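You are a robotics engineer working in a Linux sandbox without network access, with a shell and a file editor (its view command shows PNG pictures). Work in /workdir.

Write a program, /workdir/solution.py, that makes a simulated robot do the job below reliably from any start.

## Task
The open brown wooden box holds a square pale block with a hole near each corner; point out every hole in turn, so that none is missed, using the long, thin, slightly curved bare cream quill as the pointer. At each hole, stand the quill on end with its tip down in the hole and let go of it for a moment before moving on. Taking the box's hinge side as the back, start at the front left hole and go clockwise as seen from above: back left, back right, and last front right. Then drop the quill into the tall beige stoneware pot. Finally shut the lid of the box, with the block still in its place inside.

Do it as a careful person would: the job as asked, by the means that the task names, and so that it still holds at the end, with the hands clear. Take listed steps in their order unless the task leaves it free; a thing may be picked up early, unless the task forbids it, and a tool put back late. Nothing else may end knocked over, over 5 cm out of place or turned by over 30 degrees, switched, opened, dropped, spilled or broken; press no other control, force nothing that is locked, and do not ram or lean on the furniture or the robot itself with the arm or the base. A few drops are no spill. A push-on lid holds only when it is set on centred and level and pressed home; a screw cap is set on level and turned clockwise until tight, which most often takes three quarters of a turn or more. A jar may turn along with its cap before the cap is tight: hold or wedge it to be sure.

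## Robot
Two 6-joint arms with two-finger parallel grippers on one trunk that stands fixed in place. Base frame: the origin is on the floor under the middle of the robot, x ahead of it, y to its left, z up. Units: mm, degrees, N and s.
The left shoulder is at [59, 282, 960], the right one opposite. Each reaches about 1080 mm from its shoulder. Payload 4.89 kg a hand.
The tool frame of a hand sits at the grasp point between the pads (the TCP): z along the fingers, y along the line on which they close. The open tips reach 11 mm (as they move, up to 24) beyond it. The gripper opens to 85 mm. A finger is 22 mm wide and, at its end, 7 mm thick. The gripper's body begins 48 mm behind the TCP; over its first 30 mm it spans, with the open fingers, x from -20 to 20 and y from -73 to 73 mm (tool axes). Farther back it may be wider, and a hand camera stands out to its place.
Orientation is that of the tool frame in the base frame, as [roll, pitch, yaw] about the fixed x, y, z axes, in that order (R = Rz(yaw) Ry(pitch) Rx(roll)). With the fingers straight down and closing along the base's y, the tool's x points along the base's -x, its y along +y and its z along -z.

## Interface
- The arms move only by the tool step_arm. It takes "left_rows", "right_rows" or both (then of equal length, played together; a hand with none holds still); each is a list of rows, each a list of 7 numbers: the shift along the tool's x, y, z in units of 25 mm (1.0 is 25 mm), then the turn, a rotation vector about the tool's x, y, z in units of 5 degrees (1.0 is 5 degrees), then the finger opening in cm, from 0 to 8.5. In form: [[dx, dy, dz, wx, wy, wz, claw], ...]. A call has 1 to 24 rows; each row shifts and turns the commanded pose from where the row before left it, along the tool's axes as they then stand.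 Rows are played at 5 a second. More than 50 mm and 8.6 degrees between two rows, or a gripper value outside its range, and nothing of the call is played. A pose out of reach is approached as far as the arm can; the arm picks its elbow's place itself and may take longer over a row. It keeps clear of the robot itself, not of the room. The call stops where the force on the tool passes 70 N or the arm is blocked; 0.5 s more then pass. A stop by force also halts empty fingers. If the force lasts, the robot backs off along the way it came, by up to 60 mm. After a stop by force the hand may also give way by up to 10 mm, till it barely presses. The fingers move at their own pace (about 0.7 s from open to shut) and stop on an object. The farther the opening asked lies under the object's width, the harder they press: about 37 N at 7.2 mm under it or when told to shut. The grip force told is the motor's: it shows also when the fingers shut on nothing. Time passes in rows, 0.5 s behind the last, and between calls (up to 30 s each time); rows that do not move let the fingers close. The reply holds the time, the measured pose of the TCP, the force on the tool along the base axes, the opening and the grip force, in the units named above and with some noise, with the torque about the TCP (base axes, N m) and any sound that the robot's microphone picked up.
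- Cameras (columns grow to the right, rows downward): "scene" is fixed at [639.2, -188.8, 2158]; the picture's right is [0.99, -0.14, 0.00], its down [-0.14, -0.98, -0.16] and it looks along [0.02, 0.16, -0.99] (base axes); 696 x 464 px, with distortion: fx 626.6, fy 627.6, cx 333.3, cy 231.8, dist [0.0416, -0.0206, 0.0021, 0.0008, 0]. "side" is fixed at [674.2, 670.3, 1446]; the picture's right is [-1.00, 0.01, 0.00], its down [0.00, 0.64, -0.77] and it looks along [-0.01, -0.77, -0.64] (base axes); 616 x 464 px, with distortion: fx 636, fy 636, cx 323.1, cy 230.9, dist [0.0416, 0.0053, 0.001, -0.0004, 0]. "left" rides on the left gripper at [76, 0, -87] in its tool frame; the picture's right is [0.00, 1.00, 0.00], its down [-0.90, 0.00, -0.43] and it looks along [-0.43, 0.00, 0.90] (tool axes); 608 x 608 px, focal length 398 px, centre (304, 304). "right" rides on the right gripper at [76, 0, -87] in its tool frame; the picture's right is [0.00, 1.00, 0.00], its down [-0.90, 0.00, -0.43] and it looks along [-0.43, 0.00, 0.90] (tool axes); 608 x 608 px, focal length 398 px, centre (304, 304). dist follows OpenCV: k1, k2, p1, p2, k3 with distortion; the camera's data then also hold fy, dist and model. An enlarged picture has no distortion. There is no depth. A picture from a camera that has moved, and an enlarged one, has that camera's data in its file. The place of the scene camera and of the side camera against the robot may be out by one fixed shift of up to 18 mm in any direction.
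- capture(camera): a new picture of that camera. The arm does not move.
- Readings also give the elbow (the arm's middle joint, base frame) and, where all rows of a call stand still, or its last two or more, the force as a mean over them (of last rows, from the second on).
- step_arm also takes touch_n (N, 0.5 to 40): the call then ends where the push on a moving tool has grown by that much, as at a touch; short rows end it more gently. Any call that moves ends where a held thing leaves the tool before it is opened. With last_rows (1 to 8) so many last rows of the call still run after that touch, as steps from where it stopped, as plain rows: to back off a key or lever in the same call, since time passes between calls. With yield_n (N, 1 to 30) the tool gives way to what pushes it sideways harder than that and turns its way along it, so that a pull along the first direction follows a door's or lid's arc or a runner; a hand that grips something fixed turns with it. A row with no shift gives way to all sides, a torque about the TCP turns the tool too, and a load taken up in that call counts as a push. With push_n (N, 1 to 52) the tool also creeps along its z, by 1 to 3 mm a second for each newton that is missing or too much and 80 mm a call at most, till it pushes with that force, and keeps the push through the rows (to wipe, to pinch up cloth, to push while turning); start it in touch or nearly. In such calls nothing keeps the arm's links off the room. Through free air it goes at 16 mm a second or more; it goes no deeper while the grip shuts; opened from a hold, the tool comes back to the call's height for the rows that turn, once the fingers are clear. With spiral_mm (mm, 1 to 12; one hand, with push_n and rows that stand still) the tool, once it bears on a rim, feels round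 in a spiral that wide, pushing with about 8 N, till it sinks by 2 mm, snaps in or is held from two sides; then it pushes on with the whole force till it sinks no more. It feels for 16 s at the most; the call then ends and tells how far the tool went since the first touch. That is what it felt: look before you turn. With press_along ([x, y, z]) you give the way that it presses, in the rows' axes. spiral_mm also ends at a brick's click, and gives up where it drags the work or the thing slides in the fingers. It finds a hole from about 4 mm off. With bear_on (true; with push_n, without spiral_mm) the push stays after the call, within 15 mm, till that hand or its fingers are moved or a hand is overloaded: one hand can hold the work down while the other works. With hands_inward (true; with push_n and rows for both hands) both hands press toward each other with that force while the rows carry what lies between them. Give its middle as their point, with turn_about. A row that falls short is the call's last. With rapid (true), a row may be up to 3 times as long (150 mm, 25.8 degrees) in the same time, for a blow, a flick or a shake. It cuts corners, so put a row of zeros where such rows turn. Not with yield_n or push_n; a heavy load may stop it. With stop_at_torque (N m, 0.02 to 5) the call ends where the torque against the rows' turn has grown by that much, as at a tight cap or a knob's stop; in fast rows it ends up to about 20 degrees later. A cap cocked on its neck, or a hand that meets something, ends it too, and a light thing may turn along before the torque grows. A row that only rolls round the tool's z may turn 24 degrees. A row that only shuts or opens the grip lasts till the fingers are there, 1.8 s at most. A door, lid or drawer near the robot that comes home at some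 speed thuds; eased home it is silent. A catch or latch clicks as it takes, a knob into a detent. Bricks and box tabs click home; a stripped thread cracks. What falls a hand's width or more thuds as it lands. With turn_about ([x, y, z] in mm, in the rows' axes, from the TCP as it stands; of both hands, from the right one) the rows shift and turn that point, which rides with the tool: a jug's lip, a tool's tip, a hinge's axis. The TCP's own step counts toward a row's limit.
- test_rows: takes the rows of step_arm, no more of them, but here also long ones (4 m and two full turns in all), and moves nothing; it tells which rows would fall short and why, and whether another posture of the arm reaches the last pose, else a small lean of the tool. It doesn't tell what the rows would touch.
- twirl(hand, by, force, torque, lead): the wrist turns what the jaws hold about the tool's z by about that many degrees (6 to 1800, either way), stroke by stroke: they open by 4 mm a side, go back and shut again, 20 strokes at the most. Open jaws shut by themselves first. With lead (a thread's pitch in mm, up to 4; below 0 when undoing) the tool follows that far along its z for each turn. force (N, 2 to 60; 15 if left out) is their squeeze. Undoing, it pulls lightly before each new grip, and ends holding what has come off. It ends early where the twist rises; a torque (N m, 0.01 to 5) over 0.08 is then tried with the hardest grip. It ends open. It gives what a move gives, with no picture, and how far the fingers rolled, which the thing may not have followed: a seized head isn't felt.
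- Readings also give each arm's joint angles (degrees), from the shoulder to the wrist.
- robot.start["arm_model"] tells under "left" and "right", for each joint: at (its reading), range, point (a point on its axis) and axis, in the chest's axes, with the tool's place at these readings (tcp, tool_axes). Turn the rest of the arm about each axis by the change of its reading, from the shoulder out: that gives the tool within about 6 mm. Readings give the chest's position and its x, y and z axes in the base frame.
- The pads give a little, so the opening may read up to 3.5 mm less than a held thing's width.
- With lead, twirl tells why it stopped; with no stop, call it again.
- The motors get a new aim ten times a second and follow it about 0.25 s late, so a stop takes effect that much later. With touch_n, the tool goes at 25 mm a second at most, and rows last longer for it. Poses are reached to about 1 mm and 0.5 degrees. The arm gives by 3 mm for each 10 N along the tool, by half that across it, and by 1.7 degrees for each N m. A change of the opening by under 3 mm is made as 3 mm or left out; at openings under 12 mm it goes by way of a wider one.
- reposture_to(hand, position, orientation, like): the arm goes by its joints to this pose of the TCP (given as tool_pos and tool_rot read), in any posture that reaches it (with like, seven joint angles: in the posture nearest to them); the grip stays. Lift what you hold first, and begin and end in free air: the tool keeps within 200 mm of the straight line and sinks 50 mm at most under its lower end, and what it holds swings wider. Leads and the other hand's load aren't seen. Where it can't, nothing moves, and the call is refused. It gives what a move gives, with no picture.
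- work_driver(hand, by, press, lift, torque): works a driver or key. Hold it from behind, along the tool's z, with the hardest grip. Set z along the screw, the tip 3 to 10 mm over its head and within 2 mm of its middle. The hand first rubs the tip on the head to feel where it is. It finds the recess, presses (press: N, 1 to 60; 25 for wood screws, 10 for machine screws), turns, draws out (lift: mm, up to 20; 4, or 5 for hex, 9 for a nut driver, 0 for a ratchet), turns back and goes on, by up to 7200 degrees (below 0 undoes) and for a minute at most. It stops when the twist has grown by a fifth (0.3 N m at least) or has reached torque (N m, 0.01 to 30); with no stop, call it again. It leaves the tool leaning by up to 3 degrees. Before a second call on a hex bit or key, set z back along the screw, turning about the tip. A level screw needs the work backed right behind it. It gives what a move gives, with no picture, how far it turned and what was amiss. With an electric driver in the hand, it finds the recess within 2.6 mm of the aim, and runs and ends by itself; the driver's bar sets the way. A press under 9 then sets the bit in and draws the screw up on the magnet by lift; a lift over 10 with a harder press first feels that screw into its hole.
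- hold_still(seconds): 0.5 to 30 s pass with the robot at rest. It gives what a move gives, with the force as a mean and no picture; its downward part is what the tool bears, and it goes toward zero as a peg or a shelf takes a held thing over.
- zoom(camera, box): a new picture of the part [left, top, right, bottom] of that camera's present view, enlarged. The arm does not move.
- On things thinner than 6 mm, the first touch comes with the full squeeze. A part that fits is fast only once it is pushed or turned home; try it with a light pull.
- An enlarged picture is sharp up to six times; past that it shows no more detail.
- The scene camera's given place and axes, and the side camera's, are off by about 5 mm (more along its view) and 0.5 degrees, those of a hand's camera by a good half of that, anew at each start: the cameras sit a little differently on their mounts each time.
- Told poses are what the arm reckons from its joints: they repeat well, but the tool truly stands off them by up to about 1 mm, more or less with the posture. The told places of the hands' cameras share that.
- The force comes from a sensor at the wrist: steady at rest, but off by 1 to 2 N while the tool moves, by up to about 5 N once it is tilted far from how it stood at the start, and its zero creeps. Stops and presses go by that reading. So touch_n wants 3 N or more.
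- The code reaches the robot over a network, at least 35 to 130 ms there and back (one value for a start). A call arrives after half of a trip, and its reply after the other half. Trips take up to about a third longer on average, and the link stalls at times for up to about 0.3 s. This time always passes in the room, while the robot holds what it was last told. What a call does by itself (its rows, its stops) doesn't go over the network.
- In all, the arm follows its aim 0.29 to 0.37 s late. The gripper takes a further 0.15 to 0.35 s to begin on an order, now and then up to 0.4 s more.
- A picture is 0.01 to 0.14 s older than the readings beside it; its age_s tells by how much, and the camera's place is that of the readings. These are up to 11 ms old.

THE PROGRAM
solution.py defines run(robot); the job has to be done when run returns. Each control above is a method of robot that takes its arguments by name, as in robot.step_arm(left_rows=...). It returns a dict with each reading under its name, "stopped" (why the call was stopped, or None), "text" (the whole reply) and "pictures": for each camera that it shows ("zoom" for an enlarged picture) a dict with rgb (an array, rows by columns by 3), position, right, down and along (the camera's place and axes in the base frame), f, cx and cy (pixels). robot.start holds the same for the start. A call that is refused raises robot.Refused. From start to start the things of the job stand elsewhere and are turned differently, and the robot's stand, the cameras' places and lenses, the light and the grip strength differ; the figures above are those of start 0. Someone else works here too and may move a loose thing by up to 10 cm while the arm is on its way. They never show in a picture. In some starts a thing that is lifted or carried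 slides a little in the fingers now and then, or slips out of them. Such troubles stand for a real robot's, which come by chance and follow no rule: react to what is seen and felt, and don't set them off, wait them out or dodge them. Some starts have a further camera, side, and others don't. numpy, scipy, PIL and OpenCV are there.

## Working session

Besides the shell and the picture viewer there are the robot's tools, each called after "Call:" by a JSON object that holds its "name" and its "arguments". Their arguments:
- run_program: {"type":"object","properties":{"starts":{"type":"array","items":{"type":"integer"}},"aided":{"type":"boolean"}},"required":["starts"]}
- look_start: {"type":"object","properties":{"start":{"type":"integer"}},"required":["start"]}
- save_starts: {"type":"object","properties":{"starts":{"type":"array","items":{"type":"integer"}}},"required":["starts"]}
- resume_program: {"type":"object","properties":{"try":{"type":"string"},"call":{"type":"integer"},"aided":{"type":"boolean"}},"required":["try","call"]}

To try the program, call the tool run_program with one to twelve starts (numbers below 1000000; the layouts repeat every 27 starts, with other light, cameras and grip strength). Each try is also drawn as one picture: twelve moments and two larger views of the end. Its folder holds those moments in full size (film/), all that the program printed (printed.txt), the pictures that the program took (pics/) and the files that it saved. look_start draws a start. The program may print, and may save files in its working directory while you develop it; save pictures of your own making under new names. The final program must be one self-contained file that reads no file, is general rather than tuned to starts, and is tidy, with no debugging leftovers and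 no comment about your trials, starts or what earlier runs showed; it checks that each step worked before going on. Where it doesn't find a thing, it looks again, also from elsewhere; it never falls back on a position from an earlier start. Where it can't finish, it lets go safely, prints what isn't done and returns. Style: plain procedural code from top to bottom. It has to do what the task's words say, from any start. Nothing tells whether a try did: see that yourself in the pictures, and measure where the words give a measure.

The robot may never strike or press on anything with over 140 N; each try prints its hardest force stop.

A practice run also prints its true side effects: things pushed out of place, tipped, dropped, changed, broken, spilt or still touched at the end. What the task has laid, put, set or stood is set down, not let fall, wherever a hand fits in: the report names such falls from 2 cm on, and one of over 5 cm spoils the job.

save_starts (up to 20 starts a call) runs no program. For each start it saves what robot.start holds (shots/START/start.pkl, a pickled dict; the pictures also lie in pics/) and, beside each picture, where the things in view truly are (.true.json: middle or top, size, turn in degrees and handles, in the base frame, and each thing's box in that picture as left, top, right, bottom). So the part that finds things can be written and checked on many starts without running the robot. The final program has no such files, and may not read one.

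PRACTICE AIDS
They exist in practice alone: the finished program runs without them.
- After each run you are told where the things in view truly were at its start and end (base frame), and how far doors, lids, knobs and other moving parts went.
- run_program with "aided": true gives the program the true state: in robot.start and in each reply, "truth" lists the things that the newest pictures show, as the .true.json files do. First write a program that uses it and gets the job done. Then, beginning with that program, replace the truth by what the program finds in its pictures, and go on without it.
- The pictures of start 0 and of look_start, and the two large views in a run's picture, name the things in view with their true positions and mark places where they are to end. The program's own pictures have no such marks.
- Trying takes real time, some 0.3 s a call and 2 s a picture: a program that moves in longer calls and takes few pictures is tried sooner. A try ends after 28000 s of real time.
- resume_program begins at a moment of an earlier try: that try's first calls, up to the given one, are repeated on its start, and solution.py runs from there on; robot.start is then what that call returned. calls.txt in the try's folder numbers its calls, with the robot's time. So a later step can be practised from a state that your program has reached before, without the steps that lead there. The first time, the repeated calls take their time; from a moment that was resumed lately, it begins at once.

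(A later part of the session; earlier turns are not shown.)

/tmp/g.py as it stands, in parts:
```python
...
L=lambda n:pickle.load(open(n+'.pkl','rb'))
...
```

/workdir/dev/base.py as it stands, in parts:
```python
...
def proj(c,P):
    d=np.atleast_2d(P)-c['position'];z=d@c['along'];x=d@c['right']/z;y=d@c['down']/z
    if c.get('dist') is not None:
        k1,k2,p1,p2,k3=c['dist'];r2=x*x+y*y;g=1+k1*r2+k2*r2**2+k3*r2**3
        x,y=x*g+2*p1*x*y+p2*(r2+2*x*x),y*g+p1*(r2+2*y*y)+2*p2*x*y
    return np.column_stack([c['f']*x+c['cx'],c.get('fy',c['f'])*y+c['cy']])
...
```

```bash
cd /workdir; cat >> dev/base.py <<'E'
from scipy import ndimage as ndi, optimize as opt
def rectify(c,centre,half,res):
    t=np.arange(-half,half+res/2,res);X,Y=np.meshgrid(centre[0]+t,centre[1]+t,indexing='ij')
    uv=proj(c,np.column_stack([X.ravel(),Y.ravel(),np.full(X.size,centre[2])])).astype(np.float32).reshape(*X.shape,2)
    return cv2.remap(c['rgb'].astype(np.float32),uv[...,0],uv[...,1],cv2.INTER_LINEAR),t
def holes(c,centre,half=45,res=.25,r=2.85):
    im,t=rectify(c,centre,half,res);L=cv2.GaussianBlur(np.log(im.mean(2)+8),(0,0),1.0)
    A=np.linspace(0,2*np.pi,16,endpoint=False);U=np.column_stack([np.cos(A),np.sin(A)])
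    sh=lambda v:cv2.warpAffine(L,np.float32([[1,0,v[1]/res],[0,1,v[0]/res]]),L.shape[::-1],flags=cv2.WARP_INVERSE_MAP|cv2.INTER_LINEAR,borderMode=cv2.BORDER_REPLICATE)
    D=np.sort([np.clip(sh(u*(r+.8))-sh(u*(r-.8)),-.2,.4) for u in U],0);sc=D[2:10].mean(0)
    out=[]
    for i,j in np.argwhere((sc==ndi.maximum_filter(sc,21))&(sc>.06)):
        A=np.linspace(0,2*np.pi,48,endpoint=False);U=np.column_stack([np.cos(A),np.sin(A)]);rr=np.arange(r-1.3,r+1.3,.05)
        P=np.array([i,j])[:,None,None]+U.T[:,:,None]*rr/res
        g=np.gradient(ndi.map_coordinates(np.exp(L),P,order=3,mode='nearest'),axis=1);e=rr[g.argmax(1)]
        f=opt.least_squares(lambda x:U@x[:2]+x[2]-e,[0,0,r],loss='cauchy',f_scale=.1)
        out.append([centre[0]+t[i]+f.x[0],centre[1]+t[j]+f.x[1],centre[2],f.x[2],sc[i,j],np.median(abs(f.fun))])
    return np.array(out)
E
cat > /tmp/t.py <<'E'
import sys;sys.path.insert(0,'/workdir/dev')
from base import *
obs=[]
SQ=np.array([[-1,1,0],[1,1,0],[1,-1,0],[-1,-1,0]])*19.
b=np.array([830,150,783.])
for n in 'lz0 lz1 lz2 lz3 rz0 rz1 rz2'.split():
    c=pickle.load(open(f'/workdir/runs/005_start0/{n}.pkl','rb'));H=holes(c,b);print(n);print(H)
    for h in H:
        k=np.linalg.norm(b+SQ-h[:3],axis=1).argmin()
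        if np.linalg.norm(b+SQ[k]-h[:3])<12:obs.append((n,c,k,proj(c,h[:3])[0]))
def corr(c,x):
    R=np.column_stack([c['right'],c['down'],c['along']]);R2=R@Rot.from_rotvec(x[3:],degrees=True).as_matrix()
    return dict(c,position=c['position']+R@x[:3],right=R2[:,0],down=R2[:,1],along=R2[:,2])
def res(x):
    r=[]
    for n,c,k,uv in obs:
        P=x[:3]+Rot.from_euler('z',x[3],degrees=True).apply(SQ[k]*x[4])
        r+=list((proj(corr(c,x[5:11] if n[0]=='l' else x[11:17]),P)[0]-uv)/c['f']*np.linalg.norm(P-c['position'])/.2)
    return np.r_[r,x[5:]/np.tile([2.5]*3+[.3]*3,2)]
f=opt.least_squares(res,np.r_[b,0,1,np.zeros(12)]);print(f.x,f.x[4]*38)
for o,r in zip(obs,f.fun[:-12].reshape(-1,2)):print(o[0],o[2],r*.2)
print(np.sqrt(np.diag(np.linalg.inv(f.jac.T@f.jac))))
E
python3 /tmp/t.py
```

```text
lz0
[[788.31 177.71 783.     2.7    0.09   0.43]
 [788.09 185.78 783.     2.97   0.09   0.44]
 [788.36 108.55 783.     2.8    0.08   0.44]
 ...
 [864.11 167.7  783.     2.07   0.19   0.34]
 [864.36 178.26 783.     2.12   0.29   0.3 ]
 [865.94 190.35 783.     3.35   0.06   0.68]]
lz1
[[789.91 179.69 783.     3.38   0.14   0.32]
 [791.19 190.95 783.     2.49   0.21   0.43]
 [791.31 106.56 783.     2.37   0.1    0.37]
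 ...
 [864.38 151.87 783.     2.16   0.28   0.27]
 [865.29 122.46 783.     2.84   0.1    0.52]
 [866.18 191.26 783.     2.86   0.2    0.29]]
lz2
[[785.14 125.01 783.     1.8    0.09   0.13]
 [785.38 172.2  783.     1.83   0.08   0.14]
 [787.89 151.35 783.     2.62   0.06   0.29]
 ...
 [865.79 118.74 783.     3.15   0.08   0.31]
 [865.72 104.98 783.     1.57   0.08   0.04]
 [874.89 114.51 783.     1.79   0.08   0.14]]
lz3
[[788.79 137.17 783.     2.83   0.07   0.27]
 [788.63 141.23 783.     2.87   0.06   0.41]
 [788.51 154.26 783.     2.99   0.08   0.4 ]
 [789.13 162.09 783.     2.78   0.07   0.49]
 [788.71 165.63 783.     2.65   0.07   0.24]
 [788.79 168.91 783.     2.63   0.07   0.47]
 [788.99 173.41 783.     2.5    0.06   0.5 ]
 [789.64 182.37 783.     2.52   0.07   0.63]
 [809.45 150.77 783.     2.73   0.06   0.24]
 [815.23 112.88 783.     2.46   0.06   0.61]
 [833.51 155.94 783.     2.29   0.08   0.42]
 [833.58 165.06 783.     2.14   0.07   0.46]
 [833.51 168.5  783.     2.23   0.07   0.4 ]
 [833.56 120.51 783.     2.26   0.1    0.35]
 [833.48 128.75 783.     2.35   0.11   0.42]
 [833.69 138.2  783.     2.12   0.11   0.22]
 [832.79 148.46 783.     2.98   0.09   0.3 ]
 [837.8  114.4  783.     2.31   0.15   0.39]
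 [838.84 183.69 783.     3.14   0.2    0.21]
 [841.06 191.11 783.     2.42   0.06   0.48]
 [847.75 182.68 783.     2.16   0.12   0.41]
 [847.99 114.09 783.     2.63   0.2    0.3 ]
 [848.02 105.86 783.     2.7    0.11   0.38]
 [849.29 167.6  783.     2.86   0.4    0.02]
 [849.28 167.59 783.     2.86   0.4    0.03]
 [849.27 129.61 783.     2.88   0.4    0.02]
 [849.27 129.62 783.     2.88   0.4    0.02]
 [849.27 129.61 783.     2.88   0.4    0.01]
 [849.27 129.61 783.     2.87   0.4    0.03]
 [849.29 167.58 783.     2.86   0.4    0.03]
 [849.28 167.58 783.     2.88   0.4    0.01]
 [849.29 167.59 783.     2.89   0.4    0.01]
 [849.28 167.59 783.     2.89   0.4    0.02]
 [849.28 167.58 783.     2.88   0.4    0.02]
 [849.28 167.59 783.     2.85   0.4    0.06]
 [849.27 129.61 783.     2.87   0.4    0.03]
 [849.27 129.61 783.     2.89   0.4    0.02]
 [849.27 129.61 783.     2.9    0.4    0.01]
 [849.27 129.62 783.     2.9    0.4    0.01]
 [849.27 129.62 783.     2.89   0.4    0.02]
 [849.28 167.59 783.     2.88   0.4    0.03]
 [849.28 167.59 783.     2.9    0.4    0.02]
 [849.28 167.59 783.     2.91   0.4    0.02]
 [849.28 167.59 783.     2.91   0.4    0.02]
 [849.28 167.59 783.     2.9    0.4    0.03]
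 [849.28 167.59 783.     2.87   0.4    0.04]
 [849.27 129.61 783.     2.88   0.4    0.03]
 [849.27 129.61 783.     2.9    0.4    0.02]
 [849.27 129.62 783.     2.91   0.4    0.02]
 [849.27 129.62 783.     2.91   0.4    0.02]
 [849.27 129.62 783.     2.9    0.4    0.02]
 [849.27 129.62 783.     2.87   0.4    0.02]
 [849.28 167.58 783.     2.86   0.4    0.05]
 [849.28 167.58 783.     2.89   0.4    0.04]
 [849.28 167.58 783.     2.91   0.4    0.02]
 [849.28 167.59 783.     2.91   0.4    0.02]
 [849.28 167.59 783.     2.91   0.4    0.02]
 [849.28 167.59 783.     2.9    0.4    0.03]
 [849.27 167.59 783.     2.88   0.4    0.04]
 [849.27 129.62 783.     2.87   0.4    0.03]
 [849.27 129.61 783.     2.9    0.4    0.02]
 [849.27 129.61 783.     2.91   0.4    0.01]
 [849.27 129.62 783.     2.9    0.4    0.01]
 [849.27 129.62 783.     2.89   0.4    0.02]
 [849.27 167.58 783.     2.88   0.4    0.04]
 [849.28 167.58 783.     2.9    0.4    0.03]
 [849.28 167.59 783.     2.91   0.4    0.02]
 [849.28 167.58 783.     2.91   0.4    0.02]
 [849.27 167.59 783.     2.9    0.4    0.02]
 [849.27 167.59 783.     2.87   0.4    0.03]
 [849.27 129.62 783.     2.89   0.4    0.01]
 [849.27 129.61 783.     2.88   0.4    0.02]
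 [849.28 167.58 783.     2.87   0.4    0.04]
 [849.28 167.58 783.     2.89   0.4    0.02]
 [849.28 167.58 783.     2.9    0.4    0.02]
 [849.27 167.59 783.     2.9    0.4    0.02]
 [849.27 167.59 783.     2.88   0.4    0.02]
 [849.28 167.59 783.     2.86   0.4    0.04]
 [849.28 167.58 783.     2.86   0.4    0.03]
 [849.28 167.59 783.     2.87   0.4    0.02]
 [849.28 167.59 783.     2.87   0.4    0.02]
 [854.3  113.87 783.     2.86   0.17   0.22]
 [855.   183.58 783.     3.04   0.17   0.24]
 [871.   170.1  783.     3.16   0.11   0.16]
 [870.81 174.7  783.     2.68   0.09   0.51]
 [871.21 179.39 783.     2.69   0.1    0.27]
 [871.78 183.35 783.     2.83   0.08   0.57]]
rz0
[[794.88 179.03 783.     3.05   0.07   0.26]
 [794.93 182.12 783.     3.01   0.06   0.25]
 [795.38 191.49 783.     2.33   0.07   0.33]
 ...
 [872.29 154.49 783.     1.86   0.09   0.4 ]
 [872.31 164.69 783.     1.89   0.08   0.31]
 [872.36 169.08 783.     1.87   0.1    0.47]]
rz1
[[803.54 121.   783.     2.62   0.1    0.42]
 [803.6  125.17 783.     2.28   0.09   0.36]
 [807.31 181.89 783.     2.3    0.18   0.15]
 ...
 [871.79 154.85 783.     2.45   0.13   0.27]
 [872.11 170.02 783.     2.61   0.11   0.29]
 [874.82 127.09 783.     1.87   0.06   0.15]]
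rz2
[[804.33 104.48 783.     1.97   0.07   0.19]
 [804.34 127.42 783.     2.13   0.1    0.23]
 [808.29 118.68 783.     2.1    0.17   0.27]
 ...
 [872.78 136.24 783.     1.76   0.12   0.37]
 [871.84 143.23 783.     2.67   0.11   0.5 ]
 [872.85 149.74 783.     1.69   0.1    0.18]]
[831.03 149.22 783.81   0.02   1.     1.51  -1.99  -0.54  -0.58  -0.17  -0.18   3.4   -1.09   3.39   0.12   0.61  -0.14] 38.057351643405234
lz0 3 [0.57 7.36]
lz0 3 [-0.   -0.03]
lz0 3 [-0.01 -0.02]
lz0 3 [-0.   -0.02]
lz0 3 [-0.   -0.03]
lz0 3 [-0.   -0.02]
lz0 3 [-0.   -0.02]
lz0 0 [0.07 0.04]
lz0 0 [0.06 0.04]
lz0 0 [0.06 0.04]
lz0 0 [0.07 0.04]
lz0 3 [-0.02 -0.03]
lz0 3 [-0.01 -0.02]
lz0 3 [ 0.   -0.02]
lz0 3 [-0.   -0.02]
lz0 3 [ 0.   -0.02]
lz0 3 [-0.   -0.02]
lz0 3 [-0.01 -0.02]
lz0 0 [0.07 0.04]
lz0 0 [0.07 0.04]
lz0 0 [0.07 0.05]
lz0 0 [0.07 0.04]
lz0 0 [0.07 0.04]
lz0 0 [0.07 0.04]
lz0 3 [-0.01 -0.02]
lz0 3 [-0.01 -0.02]
lz0 3 [-0.01 -0.03]
lz0 3 [-0.01 -0.03]
lz0 3 [-0.01 -0.03]
lz0 3 [-0.01 -0.02]
lz0 3 [-0.01 -0.02]
lz0 0 [0.07 0.05]
lz0 0 [0.07 0.04]
lz0 0 [0.07 0.05]
lz0 0 [0.06 0.04]
lz0 0 [0.07 0.04]
lz0 0 [0.07 0.05]
lz0 0 [0.06 0.04]
lz0 0 [0.06 0.05]
lz0 3 [-0.01 -0.02]
lz0 3 [-0.   -0.02]
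lz0 3 [-0.   -0.02]
lz0 3 [-0.01 -0.03]
lz0 3 [-0.01 -0.02]
lz0 3 [-0.01 -0.03]
lz0 3 [ 0.   -0.03]
lz0 0 [0.07 0.05]
lz0 0 [0.07 0.04]
lz0 0 [0.07 0.05]
lz0 0 [0.07 0.05]
lz0 0 [0.07 0.04]
lz0 0 [0.07 0.05]
lz0 0 [0.07 0.04]
lz0 0 [0.06 0.04]
lz0 3 [-0.01 -0.03]
lz0 3 [-0.01 -0.03]
lz0 3 [-0.   -0.02]
lz0 3 [-0.01 -0.02]
lz0 3 [-0.01 -0.02]
lz0 3 [-0.   -0.03]
lz0 3 [-0.   -0.03]
lz0 0 [0.07 0.04]
lz0 0 [0.07 0.04]
lz0 0 [0.07 0.04]
lz0 0 [0.07 0.04]
lz0 0 [0.07 0.05]
lz0 0 [0.07 0.05]
lz0 0 [0.07 0.04]
lz0 0 [0.07 0.04]
lz0 3 [-0.01 -0.03]
lz0 3 [-0.   -0.02]
lz0 3 [-0.01 -0.02]
lz0 3 [-0.01 -0.02]
lz0 3 [-0.01 -0.03]
lz0 3 [-0.02 -0.02]
lz0 0 [0.07 0.04]
lz0 0 [0.06 0.04]
lz0 0 [0.07 0.04]
lz0 0 [0.07 0.05]
lz0 0 [0.07 0.05]
lz0 0 [0.07 0.05]
lz0 3 [ 0.   -0.02]
lz0 3 [-0.   -0.02]
lz0 3 [-0.   -0.02]
lz0 3 [-0.01 -0.03]
lz0 0 [0.07 0.04]
lz0 0 [0.07 0.04]
lz0 0 [0.07 0.04]
lz0 0 [0.07 0.05]
lz0 0 [0.07 0.05]
lz0 0 [ 7.31 -2.41]
lz0 2 [-0.02 -0.03]
lz0 2 [-0.02 -0.03]
lz0 2 [-0.02 -0.04]
lz0 2 [-0.02 -0.03]
lz0 2 [-0.03 -0.03]
lz0 1 [0.01 0.04]
lz0 1 [0.   0.05]
lz0 1 [0.01 0.04]
lz0 2 [-0.02 -0.03]
lz0 2 [-0.02 -0.03]
lz0 2 [-0.02 -0.03]
lz0 2 [-0.02 -0.03]
lz0 2 [-0.02 -0.03]
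lz0 2 [-0.02 -0.03]
lz0 2 [-0.01 -0.02]
lz0 1 [0.01 0.04]
lz0 1 [0.01 0.04]
lz0 1 [0.01 0.05]
lz0 1 [0.01 0.04]
lz0 2 [-0.02 -0.04]
lz0 2 [-0.02 -0.03]
lz0 2 [-0.02 -0.03]
lz0 2 [-0.02 -0.02]
lz0 2 [-0.02 -0.03]
lz0 2 [-0.02 -0.03]
lz0 2 [-0.02 -0.03]
lz0 1 [0.   0.04]
lz0 1 [0.01 0.04]
lz0 1 [0.01 0.04]
lz0 1 [0.01 0.05]
lz0 1 [0.01 0.04]
lz0 1 [0.01 0.04]
lz0 1 [0.   0.04]
lz0 2 [-0.02 -0.03]
lz0 2 [-0.02 -0.04]
lz0 2 [-0.02 -0.03]
lz0 2 [-0.01 -0.03]
lz0 2 [-0.02 -0.03]
lz0 2 [-0.01 -0.03]
lz0 2 [-0.02 -0.03]
lz0 1 [0.01 0.04]
lz0 1 [0.01 0.04]
lz0 1 [0.01 0.04]
lz0 1 [0.01 0.04]
lz0 1 [0.01 0.04]
lz0 1 [0.   0.04]
lz0 1 [-0.    0.05]
lz0 2 [-0.02 -0.03]
lz0 2 [-0.02 -0.03]
lz0 2 [-0.03 -0.03]
lz0 2 [-0.02 -0.03]
lz0 2 [-0.02 -0.03]
lz0 2 [-0.02 -0.03]
lz0 2 [-0.02 -0.03]
lz0 1 [0.01 0.04]
lz0 1 [0.01 0.04]
lz0 1 [0.01 0.04]
lz0 1 [0.01 0.04]
lz0 1 [0.   0.04]
lz0 1 [-0.    0.04]
lz0 1 [0.   0.05]
lz0 2 [-0.02 -0.03]
lz0 2 [-0.02 -0.03]
lz0 2 [-0.02 -0.03]
lz0 1 [0.01 0.04]
lz0 1 [0.01 0.04]
lz0 1 [-0.    0.05]
lz0 1 [0.   0.04]
lz0 1 [0.01 0.04]
lz1 3 [ 0.04 -0.06]
lz1 3 [ 0.04 -0.06]
lz1 3 [ 0.04 -0.06]
lz1 3 [ 0.05 -0.06]
lz1 3 [ 0.05 -0.06]
lz1 0 [0.07 0.1 ]
lz1 0 [0.06 0.1 ]
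lz1 0 [0.07 0.1 ]
lz1 0 [0.07 0.1 ]
lz1 3 [ 0.04 -0.05]
lz1 3 [ 0.04 -0.06]
lz1 3 [ 0.04 -0.05]
lz1 3 [ 0.05 -0.06]
lz1 3 [ 0.05 -0.06]
lz1 3 [ 0.05 -0.06]
lz1 3 [ 0.05 -0.06]
lz1 0 [0.07 0.1 ]
lz1 0 [0.06 0.1 ]
lz1 0 [0.07 0.1 ]
lz1 0 [0.07 0.11]
lz1 0 [0.07 0.1 ]
lz1 0 [0.07 0.1 ]
lz1 0 [0.07 0.1 ]
lz1 3 [ 0.04 -0.06]
lz1 3 [ 0.04 -0.06]
lz1 3 [ 0.04 -0.06]
lz1 3 [ 0.04 -0.06]
lz1 3 [ 0.04 -0.06]
lz1 3 [ 0.04 -0.06]
lz1 3 [ 0.04 -0.06]
lz1 0 [0.06 0.1 ]
lz1 0 [0.07 0.1 ]
lz1 0 [0.07 0.1 ]
lz1 0 [0.07 0.1 ]
lz1 0 [0.07 0.1 ]
lz1 0 [0.07 0.1 ]
lz1 0 [0.06 0.1 ]
lz1 3 [ 0.04 -0.06]
lz1 3 [ 0.04 -0.06]
lz1 3 [ 0.04 -0.06]
lz1 3 [ 0.04 -0.05]
lz1 3 [ 0.04 -0.06]
lz1 3 [ 0.04 -0.06]
lz1 3 [ 0.04 -0.06]
lz1 0 [0.07 0.1 ]
lz1 0 [0.07 0.1 ]
lz1 0 [0.07 0.1 ]
lz1 0 [0.07 0.1 ]
lz1 0 [0.07 0.1 ]
lz1 0 [0.07 0.1 ]
lz1 0 [0.06 0.1 ]
lz1 3 [ 0.04 -0.06]
lz1 3 [ 0.04 -0.06]
lz1 3 [ 0.04 -0.06]
lz1 3 [ 0.04 -0.06]
lz1 3 [ 0.04 -0.06]
lz1 3 [ 0.04 -0.06]
lz1 3 [ 0.04 -0.06]
lz1 0 [0.06 0.1 ]
lz1 0 [0.07 0.1 ]
lz1 0 [0.07 0.1 ]
lz1 0 [0.07 0.1 ]
lz1 0 [0.07 0.1 ]
lz1 0 [0.07 0.1 ]
lz1 0 [0.07 0.1 ]
lz1 3 [ 0.04 -0.06]
lz1 3 [ 0.04 -0.05]
lz1 3 [ 0.04 -0.06]
lz1 3 [ 0.04 -0.06]
lz1 3 [ 0.04 -0.06]
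lz1 0 [0.07 0.1 ]
lz1 0 [0.07 0.1 ]
lz1 0 [0.07 0.1 ]
lz1 0 [0.07 0.1 ]
lz1 0 [0.07 0.1 ]
lz1 0 [0.07 0.1 ]
lz1 3 [ 0.03 -0.06]
lz1 3 [ 0.04 -0.06]
lz1 3 [ 0.04 -0.06]
lz1 0 [0.07 0.1 ]
lz1 0 [0.07 0.1 ]
lz1 0 [0.06 0.1 ]
lz1 0 [-4.01 -4.53]
lz1 2 [ 0.06 -0.07]
lz1 2 [ 0.06 -0.06]
lz1 1 [0.13 0.1 ]
lz1 1 [0.13 0.1 ]
lz1 1 [0.12 0.1 ]
lz1 2 [ 0.06 -0.07]
lz1 2 [ 0.06 -0.06]
lz1 2 [ 0.06 -0.06]
lz1 2 [ 0.06 -0.07]
lz1 2 [ 0.05 -0.06]
lz1 1 [0.13 0.1 ]
lz1 1 [0.13 0.11]
lz1 1 [0.13 0.1 ]
lz1 1 [0.13 0.1 ]
lz1 1 [0.12 0.1 ]
lz1 1 [0.13 0.09]
lz1 2 [ 0.06 -0.06]
lz1 2 [ 0.06 -0.06]
lz1 2 [ 0.06 -0.06]
lz1 2 [ 0.05 -0.06]
lz1 2 [ 0.06 -0.06]
lz1 2 [ 0.05 -0.07]
lz1 2 [ 0.06 -0.07]
lz1 1 [0.13 0.1 ]
lz1 1 [0.13 0.1 ]
lz1 1 [0.12 0.1 ]
lz1 1 [0.12 0.1 ]
lz1 1 [0.13 0.1 ]
lz1 1 [0.13 0.1 ]
lz1 2 [ 0.06 -0.06]
lz1 2 [ 0.05 -0.06]
lz1 2 [ 0.05 -0.06]
lz1 2 [ 0.05 -0.06]
lz1 2 [ 0.05 -0.06]
lz1 2 [ 0.05 -0.06]
lz1 2 [ 0.05 -0.06]
lz1 2 [ 0.05 -0.07]
lz1 1 [0.12 0.11]
lz1 1 [0.13 0.1 ]
lz1 1 [0.12 0.1 ]
lz1 1 [0.12 0.1 ]
lz1 1 [0.13 0.11]
lz1 1 [0.12 0.1 ]
lz1 1 [0.13 0.1 ]
lz1 1 [0.13 0.1 ]
lz1 2 [ 0.05 -0.06]
lz1 2 [ 0.05 -0.06]
lz1 2 [ 0.05 -0.06]
lz1 2 [ 0.05 -0.06]
lz1 2 [ 0.05 -0.06]
lz1 2 [ 0.05 -0.06]
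lz1 2 [ 0.05 -0.07]
lz1 1 [0.13 0.11]
lz1 1 [0.13 0.1 ]
lz1 1 [0.13 0.1 ]
lz1 1 [0.13 0.1 ]
lz1 1 [0.13 0.11]
lz1 1 [0.12 0.1 ]
lz1 1 [0.12 0.11]
lz1 1 [0.12 0.09]
lz1 2 [ 0.05 -0.06]
lz1 2 [ 0.05 -0.06]
lz1 2 [ 0.05 -0.06]
lz1 2 [ 0.05 -0.06]
lz1 2 [ 0.05 -0.06]
lz1 2 [ 0.05 -0.06]
lz1 2 [ 0.05 -0.07]
lz1 1 [0.13 0.1 ]
lz1 1 [0.13 0.1 ]
lz1 1 [0.13 0.1 ]
lz1 1 [0.13 0.1 ]
lz1 1 [0.12 0.1 ]
lz1 1 [0.12 0.1 ]
lz1 2 [ 0.05 -0.06]
lz1 2 [ 0.05 -0.06]
lz1 2 [ 0.04 -0.06]
lz1 1 [0.13 0.1 ]
lz1 1 [0.12 0.1 ]
lz1 1 [0.13 0.1 ]
lz1 1 [0.12 0.11]
lz2 3 [-0.25 -0.11]
lz2 3 [-0.24 -0.11]
lz2 3 [-0.25 -0.11]
lz2 3 [-0.25 -0.11]
lz2 3 [-0.25 -0.11]
lz2 3 [-0.25 -0.11]
lz2 3 [-0.25 -0.12]
lz2 3 [-0.26 -0.12]
lz2 0 [-0.21 -0.06]
lz2 0 [-0.21 -0.07]
lz2 0 [-0.2  -0.07]
lz2 0 [-0.21 -0.07]
lz2 3 [-0.27 -0.12]
lz2 3 [-0.26 -0.12]
lz2 3 [-0.26 -0.11]
lz2 3 [-0.25 -0.12]
lz2 3 [-0.26 -0.12]
lz2 3 [-0.26 -0.13]
lz2 3 [-0.26 -0.13]
lz2 0 [-0.2  -0.07]
lz2 0 [-0.21 -0.07]
lz2 0 [-0.21 -0.07]
lz2 0 [-0.21 -0.07]
lz2 0 [-0.2  -0.07]
lz2 0 [-0.21 -0.07]
lz2 3 [-0.26 -0.11]
lz2 3 [-0.26 -0.12]
lz2 3 [-0.27 -0.12]
lz2 3 [-0.26 -0.12]
lz2 3 [-0.26 -0.12]
lz2 3 [-0.25 -0.13]
lz2 3 [-0.26 -0.12]
lz2 0 [-0.21 -0.06]
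lz2 0 [-0.21 -0.07]
lz2 0 [-0.21 -0.07]
lz2 0 [-0.21 -0.07]
lz2 0 [-0.21 -0.07]
lz2 0 [-0.21 -0.07]
lz2 3 [-0.26 -0.12]
lz2 3 [-0.26 -0.12]
lz2 3 [-0.26 -0.12]
lz2 3 [-0.26 -0.12]
lz2 3 [-0.26 -0.12]
lz2 3 [-0.26 -0.13]
lz2 3 [-0.26 -0.13]
lz2 0 [-0.21 -0.07]
lz2 0 [-0.21 -0.07]
lz2 0 [-0.21 -0.07]
lz2 0 [-0.21 -0.07]
lz2 0 [-0.21 -0.07]
lz2 0 [-0.21 -0.07]
lz2 0 [-0.21 -0.07]
lz2 0 [-0.21 -0.07]
lz2 3 [-0.26 -0.12]
lz2 3 [-0.27 -0.12]
lz2 3 [-0.26 -0.13]
lz2 3 [-0.26 -0.11]
lz2 3 [-0.26 -0.12]
lz2 3 [-0.26 -0.13]
lz2 3 [-0.26 -0.13]
lz2 0 [-0.21 -0.07]
lz2 0 [-0.21 -0.07]
lz2 0 [-0.21 -0.07]
lz2 0 [-0.21 -0.07]
lz2 0 [-0.2  -0.07]
lz2 0 [-0.2  -0.07]
lz2 3 [-0.27 -0.12]
lz2 3 [-0.27 -0.12]
lz2 3 [-0.27 -0.12]
lz2 3 [-0.26 -0.13]
lz2 3 [-0.27 -0.13]
lz2 0 [-0.21 -0.07]
lz2 0 [-0.21 -0.07]
lz2 0 [-0.21 -0.07]
lz2 0 [-0.21 -0.07]
lz2 0 [-0.21 -0.07]
lz2 0 [-0.2  -0.07]
lz2 3 [-0.27 -0.12]
lz2 3 [-0.26 -0.12]
lz2 0 [-0.2  -0.07]
lz2 0 [-0.22 -0.07]
lz2 0 [-0.21 -0.07]
lz2 0 [-0.22 -0.07]
lz2 0 [ 2.21 -6.94]
lz2 2 [-0.21 -0.13]
lz2 2 [-0.21 -0.12]
lz2 2 [-0.21 -0.12]
lz2 2 [-0.21 -0.13]
lz2 2 [-0.2  -0.13]
lz2 1 [-0.15 -0.04]
lz2 1 [-0.15 -0.04]
lz2 1 [-0.15 -0.04]
lz2 1 [-0.15 -0.04]
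lz2 2 [-0.21 -0.13]
lz2 2 [-0.2  -0.13]
lz2 2 [-0.21 -0.13]
lz2 2 [-0.21 -0.13]
lz2 2 [-0.21 -0.13]
lz2 2 [-0.21 -0.13]
lz2 2 [-0.21 -0.13]
lz2 1 [-0.14 -0.03]
lz2 1 [-0.15 -0.04]
lz2 1 [-0.15 -0.03]
lz2 1 [-0.15 -0.04]
lz2 1 [-0.15 -0.04]
lz2 1 [-0.15 -0.05]
lz2 2 [-0.21 -0.13]
lz2 2 [-0.2  -0.12]
lz2 2 [-0.21 -0.13]
lz2 2 [-0.21 -0.13]
lz2 2 [-0.22 -0.13]
lz2 2 [-0.21 -0.13]
lz2 2 [-0.21 -0.13]
lz2 1 [-0.15 -0.03]
lz2 1 [-0.15 -0.03]
lz2 1 [-0.16 -0.03]
lz2 1 [-0.15 -0.04]
lz2 1 [-0.15 -0.04]
lz2 1 [-0.15 -0.04]
lz2 2 [-0.22 -0.12]
lz2 2 [-0.22 -0.12]
lz2 2 [-0.21 -0.13]
lz2 2 [-0.21 -0.13]
lz2 2 [-0.21 -0.13]
lz2 2 [-0.22 -0.13]
lz2 2 [-0.22 -0.13]
lz2 1 [-0.15 -0.03]
lz2 1 [-0.15 -0.03]
lz2 1 [-0.15 -0.04]
lz2 1 [-0.16 -0.04]
lz2 1 [-0.15 -0.04]
lz2 1 [-0.15 -0.04]
lz2 1 [-0.15 -0.04]
lz2 2 [-0.22 -0.13]
lz2 2 [-0.21 -0.13]
lz2 2 [-0.22 -0.13]
lz2 2 [-0.22 -0.13]
lz2 2 [-0.21 -0.13]
lz2 2 [-0.21 -0.13]
lz2 2 [-0.21 -0.13]
lz2 1 [-0.15 -0.03]
lz2 1 [-0.15 -0.04]
lz2 1 [-0.16 -0.04]
lz2 1 [-0.16 -0.04]
lz2 1 [-0.15 -0.03]
lz2 1 [-0.15 -0.04]
lz2 2 [-0.22 -0.13]
lz2 2 [-0.23 -0.14]
lz2 2 [-0.21 -0.13]
lz2 1 [-0.15 -0.04]
lz2 1 [-0.15 -0.04]
lz2 1 [-0.15 -0.04]
lz2 1 [-0.15 -0.04]
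lz3 1 [0.23 0.29]
lz3 1 [0.23 0.29]
lz3 2 [0.16 0.22]
lz3 2 [0.15 0.22]
lz3 2 [0.16 0.22]
lz3 2 [0.15 0.22]
lz3 1 [0.24 0.29]
lz3 1 [0.24 0.29]
lz3 1 [0.23 0.29]
lz3 1 [0.23 0.29]
lz3 1 [0.24 0.29]
lz3 1 [0.23 0.29]
lz3 2 [0.15 0.22]
lz3 2 [0.16 0.22]
lz3 2 [0.16 0.22]
lz3 2 [0.15 0.22]
lz3 2 [0.15 0.22]
lz3 1 [0.24 0.29]
lz3 1 [0.24 0.29]
lz3 1 [0.24 0.29]
lz3 1 [0.23 0.29]
lz3 1 [0.23 0.3 ]
lz3 1 [0.23 0.29]
lz3 2 [0.16 0.22]
lz3 2 [0.16 0.22]
lz3 2 [0.15 0.22]
lz3 2 [0.15 0.22]
lz3 2 [0.15 0.22]
lz3 2 [0.15 0.22]
lz3 1 [0.24 0.29]
lz3 1 [0.24 0.3 ]
lz3 1 [0.24 0.29]
lz3 1 [0.24 0.29]
lz3 1 [0.24 0.3 ]
lz3 1 [0.23 0.3 ]
lz3 1 [0.23 0.3 ]
lz3 2 [0.15 0.22]
lz3 2 [0.16 0.22]
lz3 2 [0.16 0.22]
lz3 2 [0.15 0.22]
lz3 2 [0.15 0.22]
lz3 1 [0.24 0.3 ]
lz3 1 [0.24 0.29]
lz3 1 [0.24 0.29]
lz3 1 [0.24 0.29]
lz3 1 [0.24 0.3 ]
lz3 1 [0.23 0.3 ]
lz3 2 [0.15 0.22]
lz3 2 [0.16 0.22]
lz3 1 [0.25 0.29]
lz3 1 [0.24 0.29]
lz3 1 [0.24 0.29]
lz3 1 [0.23 0.3 ]
lz3 1 [0.23 0.3 ]
lz3 1 [0.23 0.29]
lz3 1 [0.24 0.29]
lz3 1 [0.24 0.3 ]
lz3 1 [0.23 0.3 ]
rz0 3 [-16.82   3.87]
rz0 3 [-15.96  -5.3 ]
rz0 0 [-14.85  -1.27]
rz0 0 [-13.67  -8.55]
rz0 3 [ 0.66 -0.05]
rz0 3 [ 0.65 -0.05]
rz0 3 [ 0.66 -0.05]
rz0 3 [ 0.65 -0.05]
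rz0 3 [ 0.65 -0.05]
rz0 0 [0.54 0.01]
rz0 0 [0.55 0.01]
rz0 0 [0.55 0.02]
rz0 0 [0.54 0.02]
rz0 3 [ 0.65 -0.04]
rz0 3 [ 0.65 -0.05]
rz0 3 [ 0.65 -0.05]
rz0 3 [ 0.66 -0.05]
rz0 3 [ 0.66 -0.05]
rz0 3 [ 0.66 -0.05]
rz0 3 [ 0.66 -0.05]
rz0 0 [0.54 0.02]
rz0 0 [0.54 0.02]
rz0 0 [0.55 0.01]
rz0 0 [0.54 0.02]
rz0 0 [0.54 0.01]
rz0 0 [0.54 0.02]
rz0 3 [ 0.65 -0.04]
rz0 3 [ 0.65 -0.04]
rz0 3 [ 0.65 -0.05]
rz0 3 [ 0.65 -0.05]
rz0 3 [ 0.66 -0.05]
rz0 3 [ 0.65 -0.05]
rz0 3 [ 0.65 -0.05]
rz0 3 [ 0.66 -0.05]
rz0 0 [0.54 0.02]
rz0 0 [0.54 0.02]
rz0 0 [0.55 0.02]
rz0 0 [0.54 0.01]
rz0 0 [0.54 0.02]
rz0 0 [0.54 0.02]
rz0 0 [0.55 0.02]
rz0 3 [ 0.66 -0.04]
rz0 3 [ 0.65 -0.05]
rz0 3 [ 0.65 -0.05]
rz0 3 [ 0.65 -0.05]
rz0 3 [ 0.66 -0.05]
rz0 3 [ 0.66 -0.05]
rz0 3 [ 0.65 -0.05]
rz0 3 [ 0.65 -0.05]
rz0 3 [ 0.66 -0.04]
rz0 0 [0.55 0.02]
rz0 0 [0.54 0.02]
rz0 0 [0.54 0.01]
rz0 0 [0.55 0.01]
rz0 0 [0.54 0.01]
rz0 0 [0.55 0.02]
rz0 0 [0.55 0.02]
rz0 0 [0.54 0.02]
rz0 0 [0.54 0.01]
rz0 3 [ 0.65 -0.05]
rz0 3 [ 0.65 -0.05]
rz0 3 [ 0.65 -0.05]
rz0 3 [ 0.65 -0.05]
rz0 3 [ 0.66 -0.05]
rz0 3 [ 0.65 -0.05]
rz0 3 [ 0.66 -0.05]
rz0 0 [0.55 0.03]
rz0 0 [0.54 0.02]
rz0 0 [0.54 0.02]
rz0 0 [0.54 0.02]
rz0 0 [0.55 0.02]
rz0 0 [0.55 0.02]
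rz0 0 [0.54 0.01]
rz0 0 [0.54 0.02]
rz0 0 [0.54 0.02]
rz0 3 [ 0.65 -0.05]
rz0 3 [ 0.65 -0.05]
rz0 3 [ 0.65 -0.05]
rz0 3 [ 0.65 -0.05]
rz0 3 [ 0.65 -0.05]
rz0 3 [ 0.65 -0.06]
rz0 3 [ 0.66 -0.05]
rz0 0 [0.54 0.02]
rz0 0 [0.54 0.01]
rz0 0 [0.55 0.01]
rz0 0 [0.54 0.02]
rz0 0 [0.54 0.01]
rz0 0 [0.55 0.01]
rz0 0 [0.54 0.01]
rz0 0 [0.54 0.02]
rz0 3 [ 0.66 -0.05]
rz0 3 [ 0.65 -0.05]
rz0 3 [ 0.66 -0.05]
rz0 3 [ 0.65 -0.05]
rz0 3 [ 0.65 -0.06]
rz0 0 [0.54 0.01]
rz0 0 [0.54 0.01]
rz0 0 [0.54 0.02]
rz0 0 [0.55 0.02]
rz0 0 [0.54 0.02]
rz0 0 [0.55 0.02]
rz0 0 [0.55 0.01]
rz0 0 [0.54 0.02]
rz0 0 [0.55 0.02]
rz0 0 [0.55 0.01]
rz0 0 [0.55 0.02]
rz0 0 [0.55 0.02]
rz0 2 [ 0.48 -0.13]
rz0 2 [ 0.48 -0.14]
rz0 2 [ 0.49 -0.15]
rz0 2 [ 0.49 -0.15]
rz0 2 [ 0.49 -0.13]
rz0 2 [ 0.49 -0.13]
rz0 2 [ 0.49 -0.13]
rz0 2 [ 0.48 -0.13]
rz0 2 [ 0.49 -0.14]
rz0 2 [ 0.48 -0.14]
rz0 2 [ 0.48 -0.14]
rz0 2 [ 0.48 -0.14]
rz0 2 [ 0.49 -0.14]
rz0 2 [ 0.48 -0.14]
rz0 2 [ 0.48 -0.14]
rz0 2 [ 0.48 -0.14]
rz0 2 [ 0.49 -0.14]
rz0 2 [ 0.48 -0.13]
rz0 1 [ 0.39 -0.04]
rz0 1 [ 0.4  -0.04]
rz0 2 [ 0.47 -0.14]
rz0 2 [ 0.48 -0.13]
rz0 2 [ 0.48 -0.14]
rz0 2 [ 0.48 -0.14]
rz0 2 [ 0.49 -0.14]
rz0 2 [ 0.49 -0.14]
rz0 2 [ 0.48 -0.14]
rz0 1 [ 0.4  -0.03]
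rz0 1 [ 0.4  -0.04]
rz0 1 [ 0.4  -0.04]
rz0 1 [ 0.39 -0.04]
rz0 1 [ 0.4  -0.04]
rz0 2 [ 0.48 -0.15]
rz0 2 [ 0.48 -0.14]
rz0 2 [ 0.48 -0.14]
rz0 2 [ 0.48 -0.14]
rz0 2 [ 0.49 -0.14]
rz0 2 [ 0.49 -0.14]
rz0 2 [ 0.48 -0.14]
rz0 1 [ 0.4  -0.04]
rz0 1 [ 0.4  -0.04]
rz0 1 [ 0.39 -0.04]
rz0 1 [ 0.39 -0.04]
rz0 1 [ 0.4  -0.04]
rz0 2 [ 0.48 -0.15]
rz0 2 [ 0.48 -0.14]
rz0 2 [ 0.49 -0.14]
rz0 2 [ 0.49 -0.14]
rz0 2 [ 0.49 -0.14]
rz0 2 [ 0.49 -0.15]
rz0 1 [ 0.4  -0.04]
rz0 1 [ 0.39 -0.04]
rz0 1 [ 0.4  -0.04]
rz0 1 [ 0.4  -0.04]
rz0 1 [ 0.4  -0.05]
rz0 2 [ 0.49 -0.14]
rz0 2 [ 0.48 -0.14]
rz0 2 [ 0.49 -0.14]
rz0 2 [ 0.49 -0.14]
rz0 1 [ 0.39 -0.04]
rz0 1 [ 0.39 -0.05]
rz0 1 [ 0.39 -0.04]
rz0 1 [ 0.4  -0.04]
rz0 1 [ 0.4  -0.05]
rz0 1 [ 0.39 -0.04]
rz0 1 [ 0.39 -0.04]
rz0 1 [ 0.4  -0.04]
rz1 3 [-10.45  10.  ]
rz1 3 [-11.24  -0.73]
rz1 0 [-4.6  10.26]
rz1 3 [ 0.15 -0.05]
rz1 3 [ 0.14 -0.04]
rz1 3 [ 0.13 -0.05]
rz1 3 [ 0.14 -0.05]
rz1 3 [ 0.15 -0.05]
rz1 3 [ 0.14 -0.05]
rz1 3 [ 0.13 -0.04]
rz1 3 [ 0.13 -0.04]
rz1 3 [ 0.13 -0.04]
rz1 3 [ 0.14 -0.04]
rz1 3 [ 0.14 -0.05]
rz1 3 [ 0.13 -0.05]
rz1 3 [ 0.14 -0.05]
rz1 3 [ 0.13 -0.05]
rz1 0 [0.09 0.06]
rz1 0 [0.09 0.07]
rz1 0 [0.09 0.06]
rz1 0 [0.09 0.06]
rz1 0 [0.09 0.06]
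rz1 3 [ 0.13 -0.04]
rz1 3 [ 0.13 -0.04]
rz1 3 [ 0.13 -0.04]
rz1 3 [ 0.14 -0.04]
rz1 3 [ 0.14 -0.04]
rz1 3 [ 0.13 -0.05]
rz1 3 [ 0.14 -0.05]
rz1 3 [ 0.14 -0.04]
rz1 0 [0.09 0.06]
rz1 0 [0.09 0.07]
rz1 0 [0.09 0.06]
rz1 0 [0.1  0.06]
rz1 0 [0.09 0.06]
rz1 0 [0.09 0.06]
rz1 3 [ 0.14 -0.04]
rz1 3 [ 0.14 -0.05]
rz1 3 [ 0.14 -0.04]
rz1 3 [ 0.13 -0.05]
rz1 3 [ 0.13 -0.05]
rz1 3 [ 0.13 -0.04]
rz1 3 [ 0.14 -0.05]
rz1 3 [ 0.14 -0.05]
rz1 3 [ 0.14 -0.03]
rz1 0 [0.1  0.06]
rz1 0 [0.09 0.06]
rz1 0 [0.09 0.06]
rz1 0 [0.09 0.06]
rz1 0 [0.09 0.06]
rz1 0 [0.09 0.06]
rz1 0 [0.09 0.06]
rz1 0 [0.1  0.07]
rz1 3 [ 0.14 -0.05]
rz1 3 [ 0.13 -0.05]
rz1 3 [ 0.12 -0.04]
rz1 3 [ 0.13 -0.05]
rz1 3 [ 0.14 -0.05]
rz1 3 [ 0.13 -0.05]
rz1 3 [ 0.13 -0.05]
rz1 3 [ 0.14 -0.05]
rz1 3 [ 0.14 -0.04]
rz1 0 [0.09 0.06]
rz1 0 [0.09 0.06]
rz1 0 [0.09 0.06]
rz1 0 [0.08 0.07]
rz1 0 [0.09 0.06]
rz1 0 [0.09 0.06]
rz1 0 [0.1  0.06]
rz1 0 [0.1  0.06]
rz1 3 [ 0.13 -0.05]
rz1 3 [ 0.13 -0.04]
rz1 3 [ 0.13 -0.05]
rz1 3 [ 0.14 -0.05]
rz1 3 [ 0.14 -0.05]
rz1 3 [ 0.13 -0.05]
rz1 3 [ 0.13 -0.05]
rz1 0 [0.09 0.06]
rz1 0 [0.09 0.06]
rz1 0 [0.09 0.06]
rz1 0 [0.09 0.07]
rz1 0 [0.09 0.06]
rz1 0 [0.09 0.06]
rz1 0 [0.1  0.06]
rz1 3 [ 0.13 -0.04]
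rz1 3 [ 0.13 -0.04]
rz1 3 [ 0.14 -0.05]
rz1 3 [ 0.13 -0.05]
rz1 3 [ 0.14 -0.05]
rz1 0 [0.09 0.06]
rz1 0 [0.09 0.06]
rz1 0 [0.08 0.06]
rz1 0 [0.09 0.06]
rz1 0 [0.09 0.06]
rz1 0 [0.09 0.07]
rz1 3 [ 0.13 -0.04]
rz1 3 [ 0.14 -0.05]
rz1 3 [ 0.14 -0.05]
rz1 0 [0.09 0.06]
rz1 0 [0.09 0.06]
rz1 0 [0.09 0.06]
rz1 0 [0.1  0.06]
rz1 2 [-0.1  -0.02]
rz1 2 [-0.09 -0.02]
rz1 2 [-0.1  -0.02]
rz1 2 [-0.09 -0.02]
rz1 2 [-0.09 -0.02]
rz1 2 [-0.09 -0.01]
rz1 2 [-0.1  -0.02]
rz1 2 [-0.09 -0.02]
rz1 2 [-0.1  -0.02]
rz1 2 [-0.1  -0.02]
rz1 1 [-0.12  0.07]
rz1 1 [-0.12  0.07]
rz1 1 [-0.12  0.07]
rz1 2 [-0.09 -0.02]
rz1 2 [-0.1  -0.02]
rz1 2 [-0.09 -0.02]
rz1 2 [-0.1  -0.02]
rz1 2 [-0.09 -0.02]
rz1 2 [-0.1  -0.02]
rz1 2 [-0.09 -0.02]
rz1 1 [-0.12  0.07]
rz1 1 [-0.12  0.07]
rz1 1 [-0.12  0.07]
rz1 1 [-0.12  0.07]
rz1 1 [-0.12  0.07]
rz1 2 [-0.1  -0.02]
rz1 2 [-0.09 -0.02]
rz1 2 [-0.09 -0.02]
rz1 2 [-0.1  -0.02]
rz1 2 [-0.1  -0.01]
rz1 2 [-0.1  -0.01]
rz1 1 [-0.12  0.07]
rz1 1 [-0.12  0.06]
rz1 1 [-0.12  0.07]
rz1 1 [-0.12  0.07]
rz1 1 [-0.12  0.06]
rz1 2 [-0.09 -0.02]
rz1 2 [-0.09 -0.02]
rz1 2 [-0.1  -0.02]
rz1 2 [-0.09 -0.02]
rz1 2 [-0.1  -0.01]
rz1 2 [-0.09 -0.02]
rz1 1 [-0.13  0.07]
rz1 1 [-0.12  0.06]
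rz1 1 [-0.12  0.07]
rz1 1 [-0.12  0.07]
rz1 1 [-0.12  0.07]
rz1 1 [-0.12  0.07]
rz1 2 [-0.09 -0.02]
rz1 2 [-0.09 -0.02]
rz1 2 [-0.1  -0.02]
rz1 2 [-0.1  -0.02]
rz1 2 [-0.1  -0.02]
rz1 1 [-0.12  0.07]
rz1 1 [-0.12  0.07]
rz1 1 [-0.11  0.07]
rz1 1 [-0.12  0.07]
rz1 1 [-0.12  0.07]
rz1 1 [-0.12  0.07]
rz1 1 [-0.12  0.06]
rz1 1 [-0.11  0.07]
rz2 3 [-14.46   3.06]
rz2 3 [-10.32  -7.62]
rz2 3 [0.22 0.01]
rz2 3 [0.22 0.01]
rz2 3 [0.22 0.01]
rz2 3 [0.22 0.01]
rz2 3 [0.22 0.01]
rz2 0 [0.1  0.09]
rz2 3 [0.22 0.01]
rz2 3 [0.22 0.01]
rz2 3 [0.22 0.01]
rz2 3 [0.22 0.01]
rz2 3 [0.22 0.01]
rz2 3 [0.22 0.01]
rz2 3 [0.22 0.02]
rz2 0 [0.09 0.09]
rz2 0 [0.09 0.09]
rz2 0 [0.09 0.09]
rz2 0 [0.09 0.09]
rz2 0 [0.1  0.09]
rz2 3 [0.22 0.01]
rz2 3 [0.22 0.01]
rz2 3 [0.22 0.01]
rz2 3 [0.22 0.01]
rz2 3 [0.22 0.01]
rz2 3 [0.23 0.02]
rz2 3 [0.22 0.01]
rz2 0 [0.1 0.1]
rz2 0 [0.09 0.09]
rz2 0 [0.1  0.09]
rz2 0 [0.1  0.09]
rz2 0 [0.1  0.09]
rz2 0 [0.1  0.09]
rz2 0 [0.1  0.09]
rz2 3 [0.22 0.01]
rz2 3 [0.22 0.01]
rz2 3 [0.22 0.  ]
rz2 3 [0.22 0.01]
rz2 3 [0.22 0.01]
rz2 3 [0.22 0.01]
rz2 3 [0.22 0.01]
rz2 3 [0.22 0.01]
rz2 0 [0.1  0.09]
rz2 0 [0.09 0.09]
rz2 0 [0.09 0.09]
rz2 0 [0.09 0.09]
rz2 0 [0.1  0.09]
rz2 0 [0.1  0.09]
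rz2 0 [0.09 0.09]
rz2 3 [0.21 0.01]
rz2 3 [0.22 0.02]
rz2 3 [0.22 0.01]
rz2 3 [0.22 0.01]
rz2 3 [0.22 0.01]
rz2 3 [0.22 0.01]
rz2 3 [0.21 0.01]
rz2 3 [0.22 0.01]
rz2 0 [0.09 0.09]
rz2 0 [0.09 0.09]
rz2 0 [0.1  0.09]
rz2 0 [0.1  0.09]
rz2 0 [0.1  0.09]
rz2 0 [0.1  0.09]
rz2 0 [0.1  0.09]
rz2 0 [0.1 0.1]
rz2 3 [0.22 0.01]
rz2 3 [0.21 0.01]
rz2 3 [0.22 0.01]
rz2 3 [0.22 0.01]
rz2 3 [0.22 0.01]
rz2 3 [0.22 0.01]
rz2 3 [0.23 0.01]
rz2 0 [0.09 0.08]
rz2 0 [0.1  0.09]
rz2 0 [0.1  0.09]
rz2 0 [0.1  0.09]
rz2 0 [0.09 0.09]
rz2 0 [0.1  0.09]
rz2 0 [0.1  0.09]
rz2 3 [0.22 0.01]
rz2 3 [0.22 0.01]
rz2 3 [0.22 0.01]
rz2 3 [0.22 0.01]
rz2 3 [0.21 0.  ]
rz2 0 [0.09 0.08]
rz2 0 [0.1  0.09]
rz2 0 [0.1  0.09]
rz2 0 [0.09 0.09]
rz2 0 [0.1  0.09]
rz2 0 [0.1  0.09]
rz2 3 [0.22 0.02]
rz2 3 [0.22 0.01]
rz2 0 [0.1  0.08]
rz2 0 [0.09 0.09]
rz2 0 [0.09 0.08]
rz2 2 [ 0.07 -0.05]
rz2 2 [ 0.07 -0.06]
rz2 2 [ 0.07 -0.05]
rz2 2 [ 0.07 -0.05]
rz2 2 [ 0.06 -0.05]
rz2 2 [ 0.07 -0.05]
rz2 2 [ 0.07 -0.05]
rz2 2 [ 0.07 -0.05]
rz2 2 [ 0.07 -0.05]
rz2 2 [ 0.07 -0.05]
rz2 1 [-0.07  0.02]
rz2 1 [-0.06  0.03]
rz2 2 [ 0.07 -0.05]
rz2 2 [ 0.07 -0.05]
rz2 2 [ 0.07 -0.05]
rz2 2 [ 0.07 -0.06]
rz2 2 [ 0.07 -0.05]
rz2 2 [ 0.07 -0.05]
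rz2 2 [ 0.07 -0.05]
rz2 1 [-0.06  0.03]
rz2 1 [-0.06  0.03]
rz2 1 [-0.06  0.03]
rz2 1 [-0.06  0.03]
rz2 1 [-0.06  0.02]
rz2 2 [ 0.07 -0.05]
rz2 2 [ 0.06 -0.05]
rz2 2 [ 0.07 -0.05]
rz2 2 [ 0.07 -0.05]
rz2 2 [ 0.07 -0.05]
rz2 2 [ 0.07 -0.05]
rz2 1 [-0.07  0.02]
rz2 1 [-0.06  0.03]
rz2 1 [-0.06  0.03]
rz2 1 [-0.06  0.03]
rz2 1 [-0.06  0.02]
rz2 1 [-0.06  0.03]
rz2 2 [ 0.07 -0.05]
rz2 2 [ 0.07 -0.05]
rz2 2 [ 0.07 -0.05]
rz2 2 [ 0.07 -0.05]
rz2 2 [ 0.07 -0.05]
rz2 2 [ 0.07 -0.05]
rz2 1 [-0.06  0.03]
rz2 1 [-0.06  0.02]
rz2 1 [-0.06  0.03]
rz2 1 [-0.06  0.02]
rz2 1 [-0.06  0.03]
rz2 2 [ 0.06 -0.05]
rz2 2 [ 0.07 -0.06]
rz2 2 [ 0.07 -0.05]
rz2 2 [ 0.07 -0.05]
rz2 2 [ 0.07 -0.05]
rz2 1 [-0.06  0.03]
rz2 1 [-0.07  0.02]
rz2 1 [-0.06  0.02]
rz2 1 [-0.05  0.03]
rz2 1 [-0.06  0.02]
rz2 2 [ 0.07 -0.06]
rz2 2 [ 0.06 -0.06]
rz2 1 [-0.06  0.03]
rz2 1 [-0.06  0.03]
rz2 1 [-0.06  0.03]
[0.02 0.02 0.05 0.03 0.   0.32 0.26 0.1  0.05 0.07 0.02 0.17 0.15 0.16 0.03 0.03 0.04]
```

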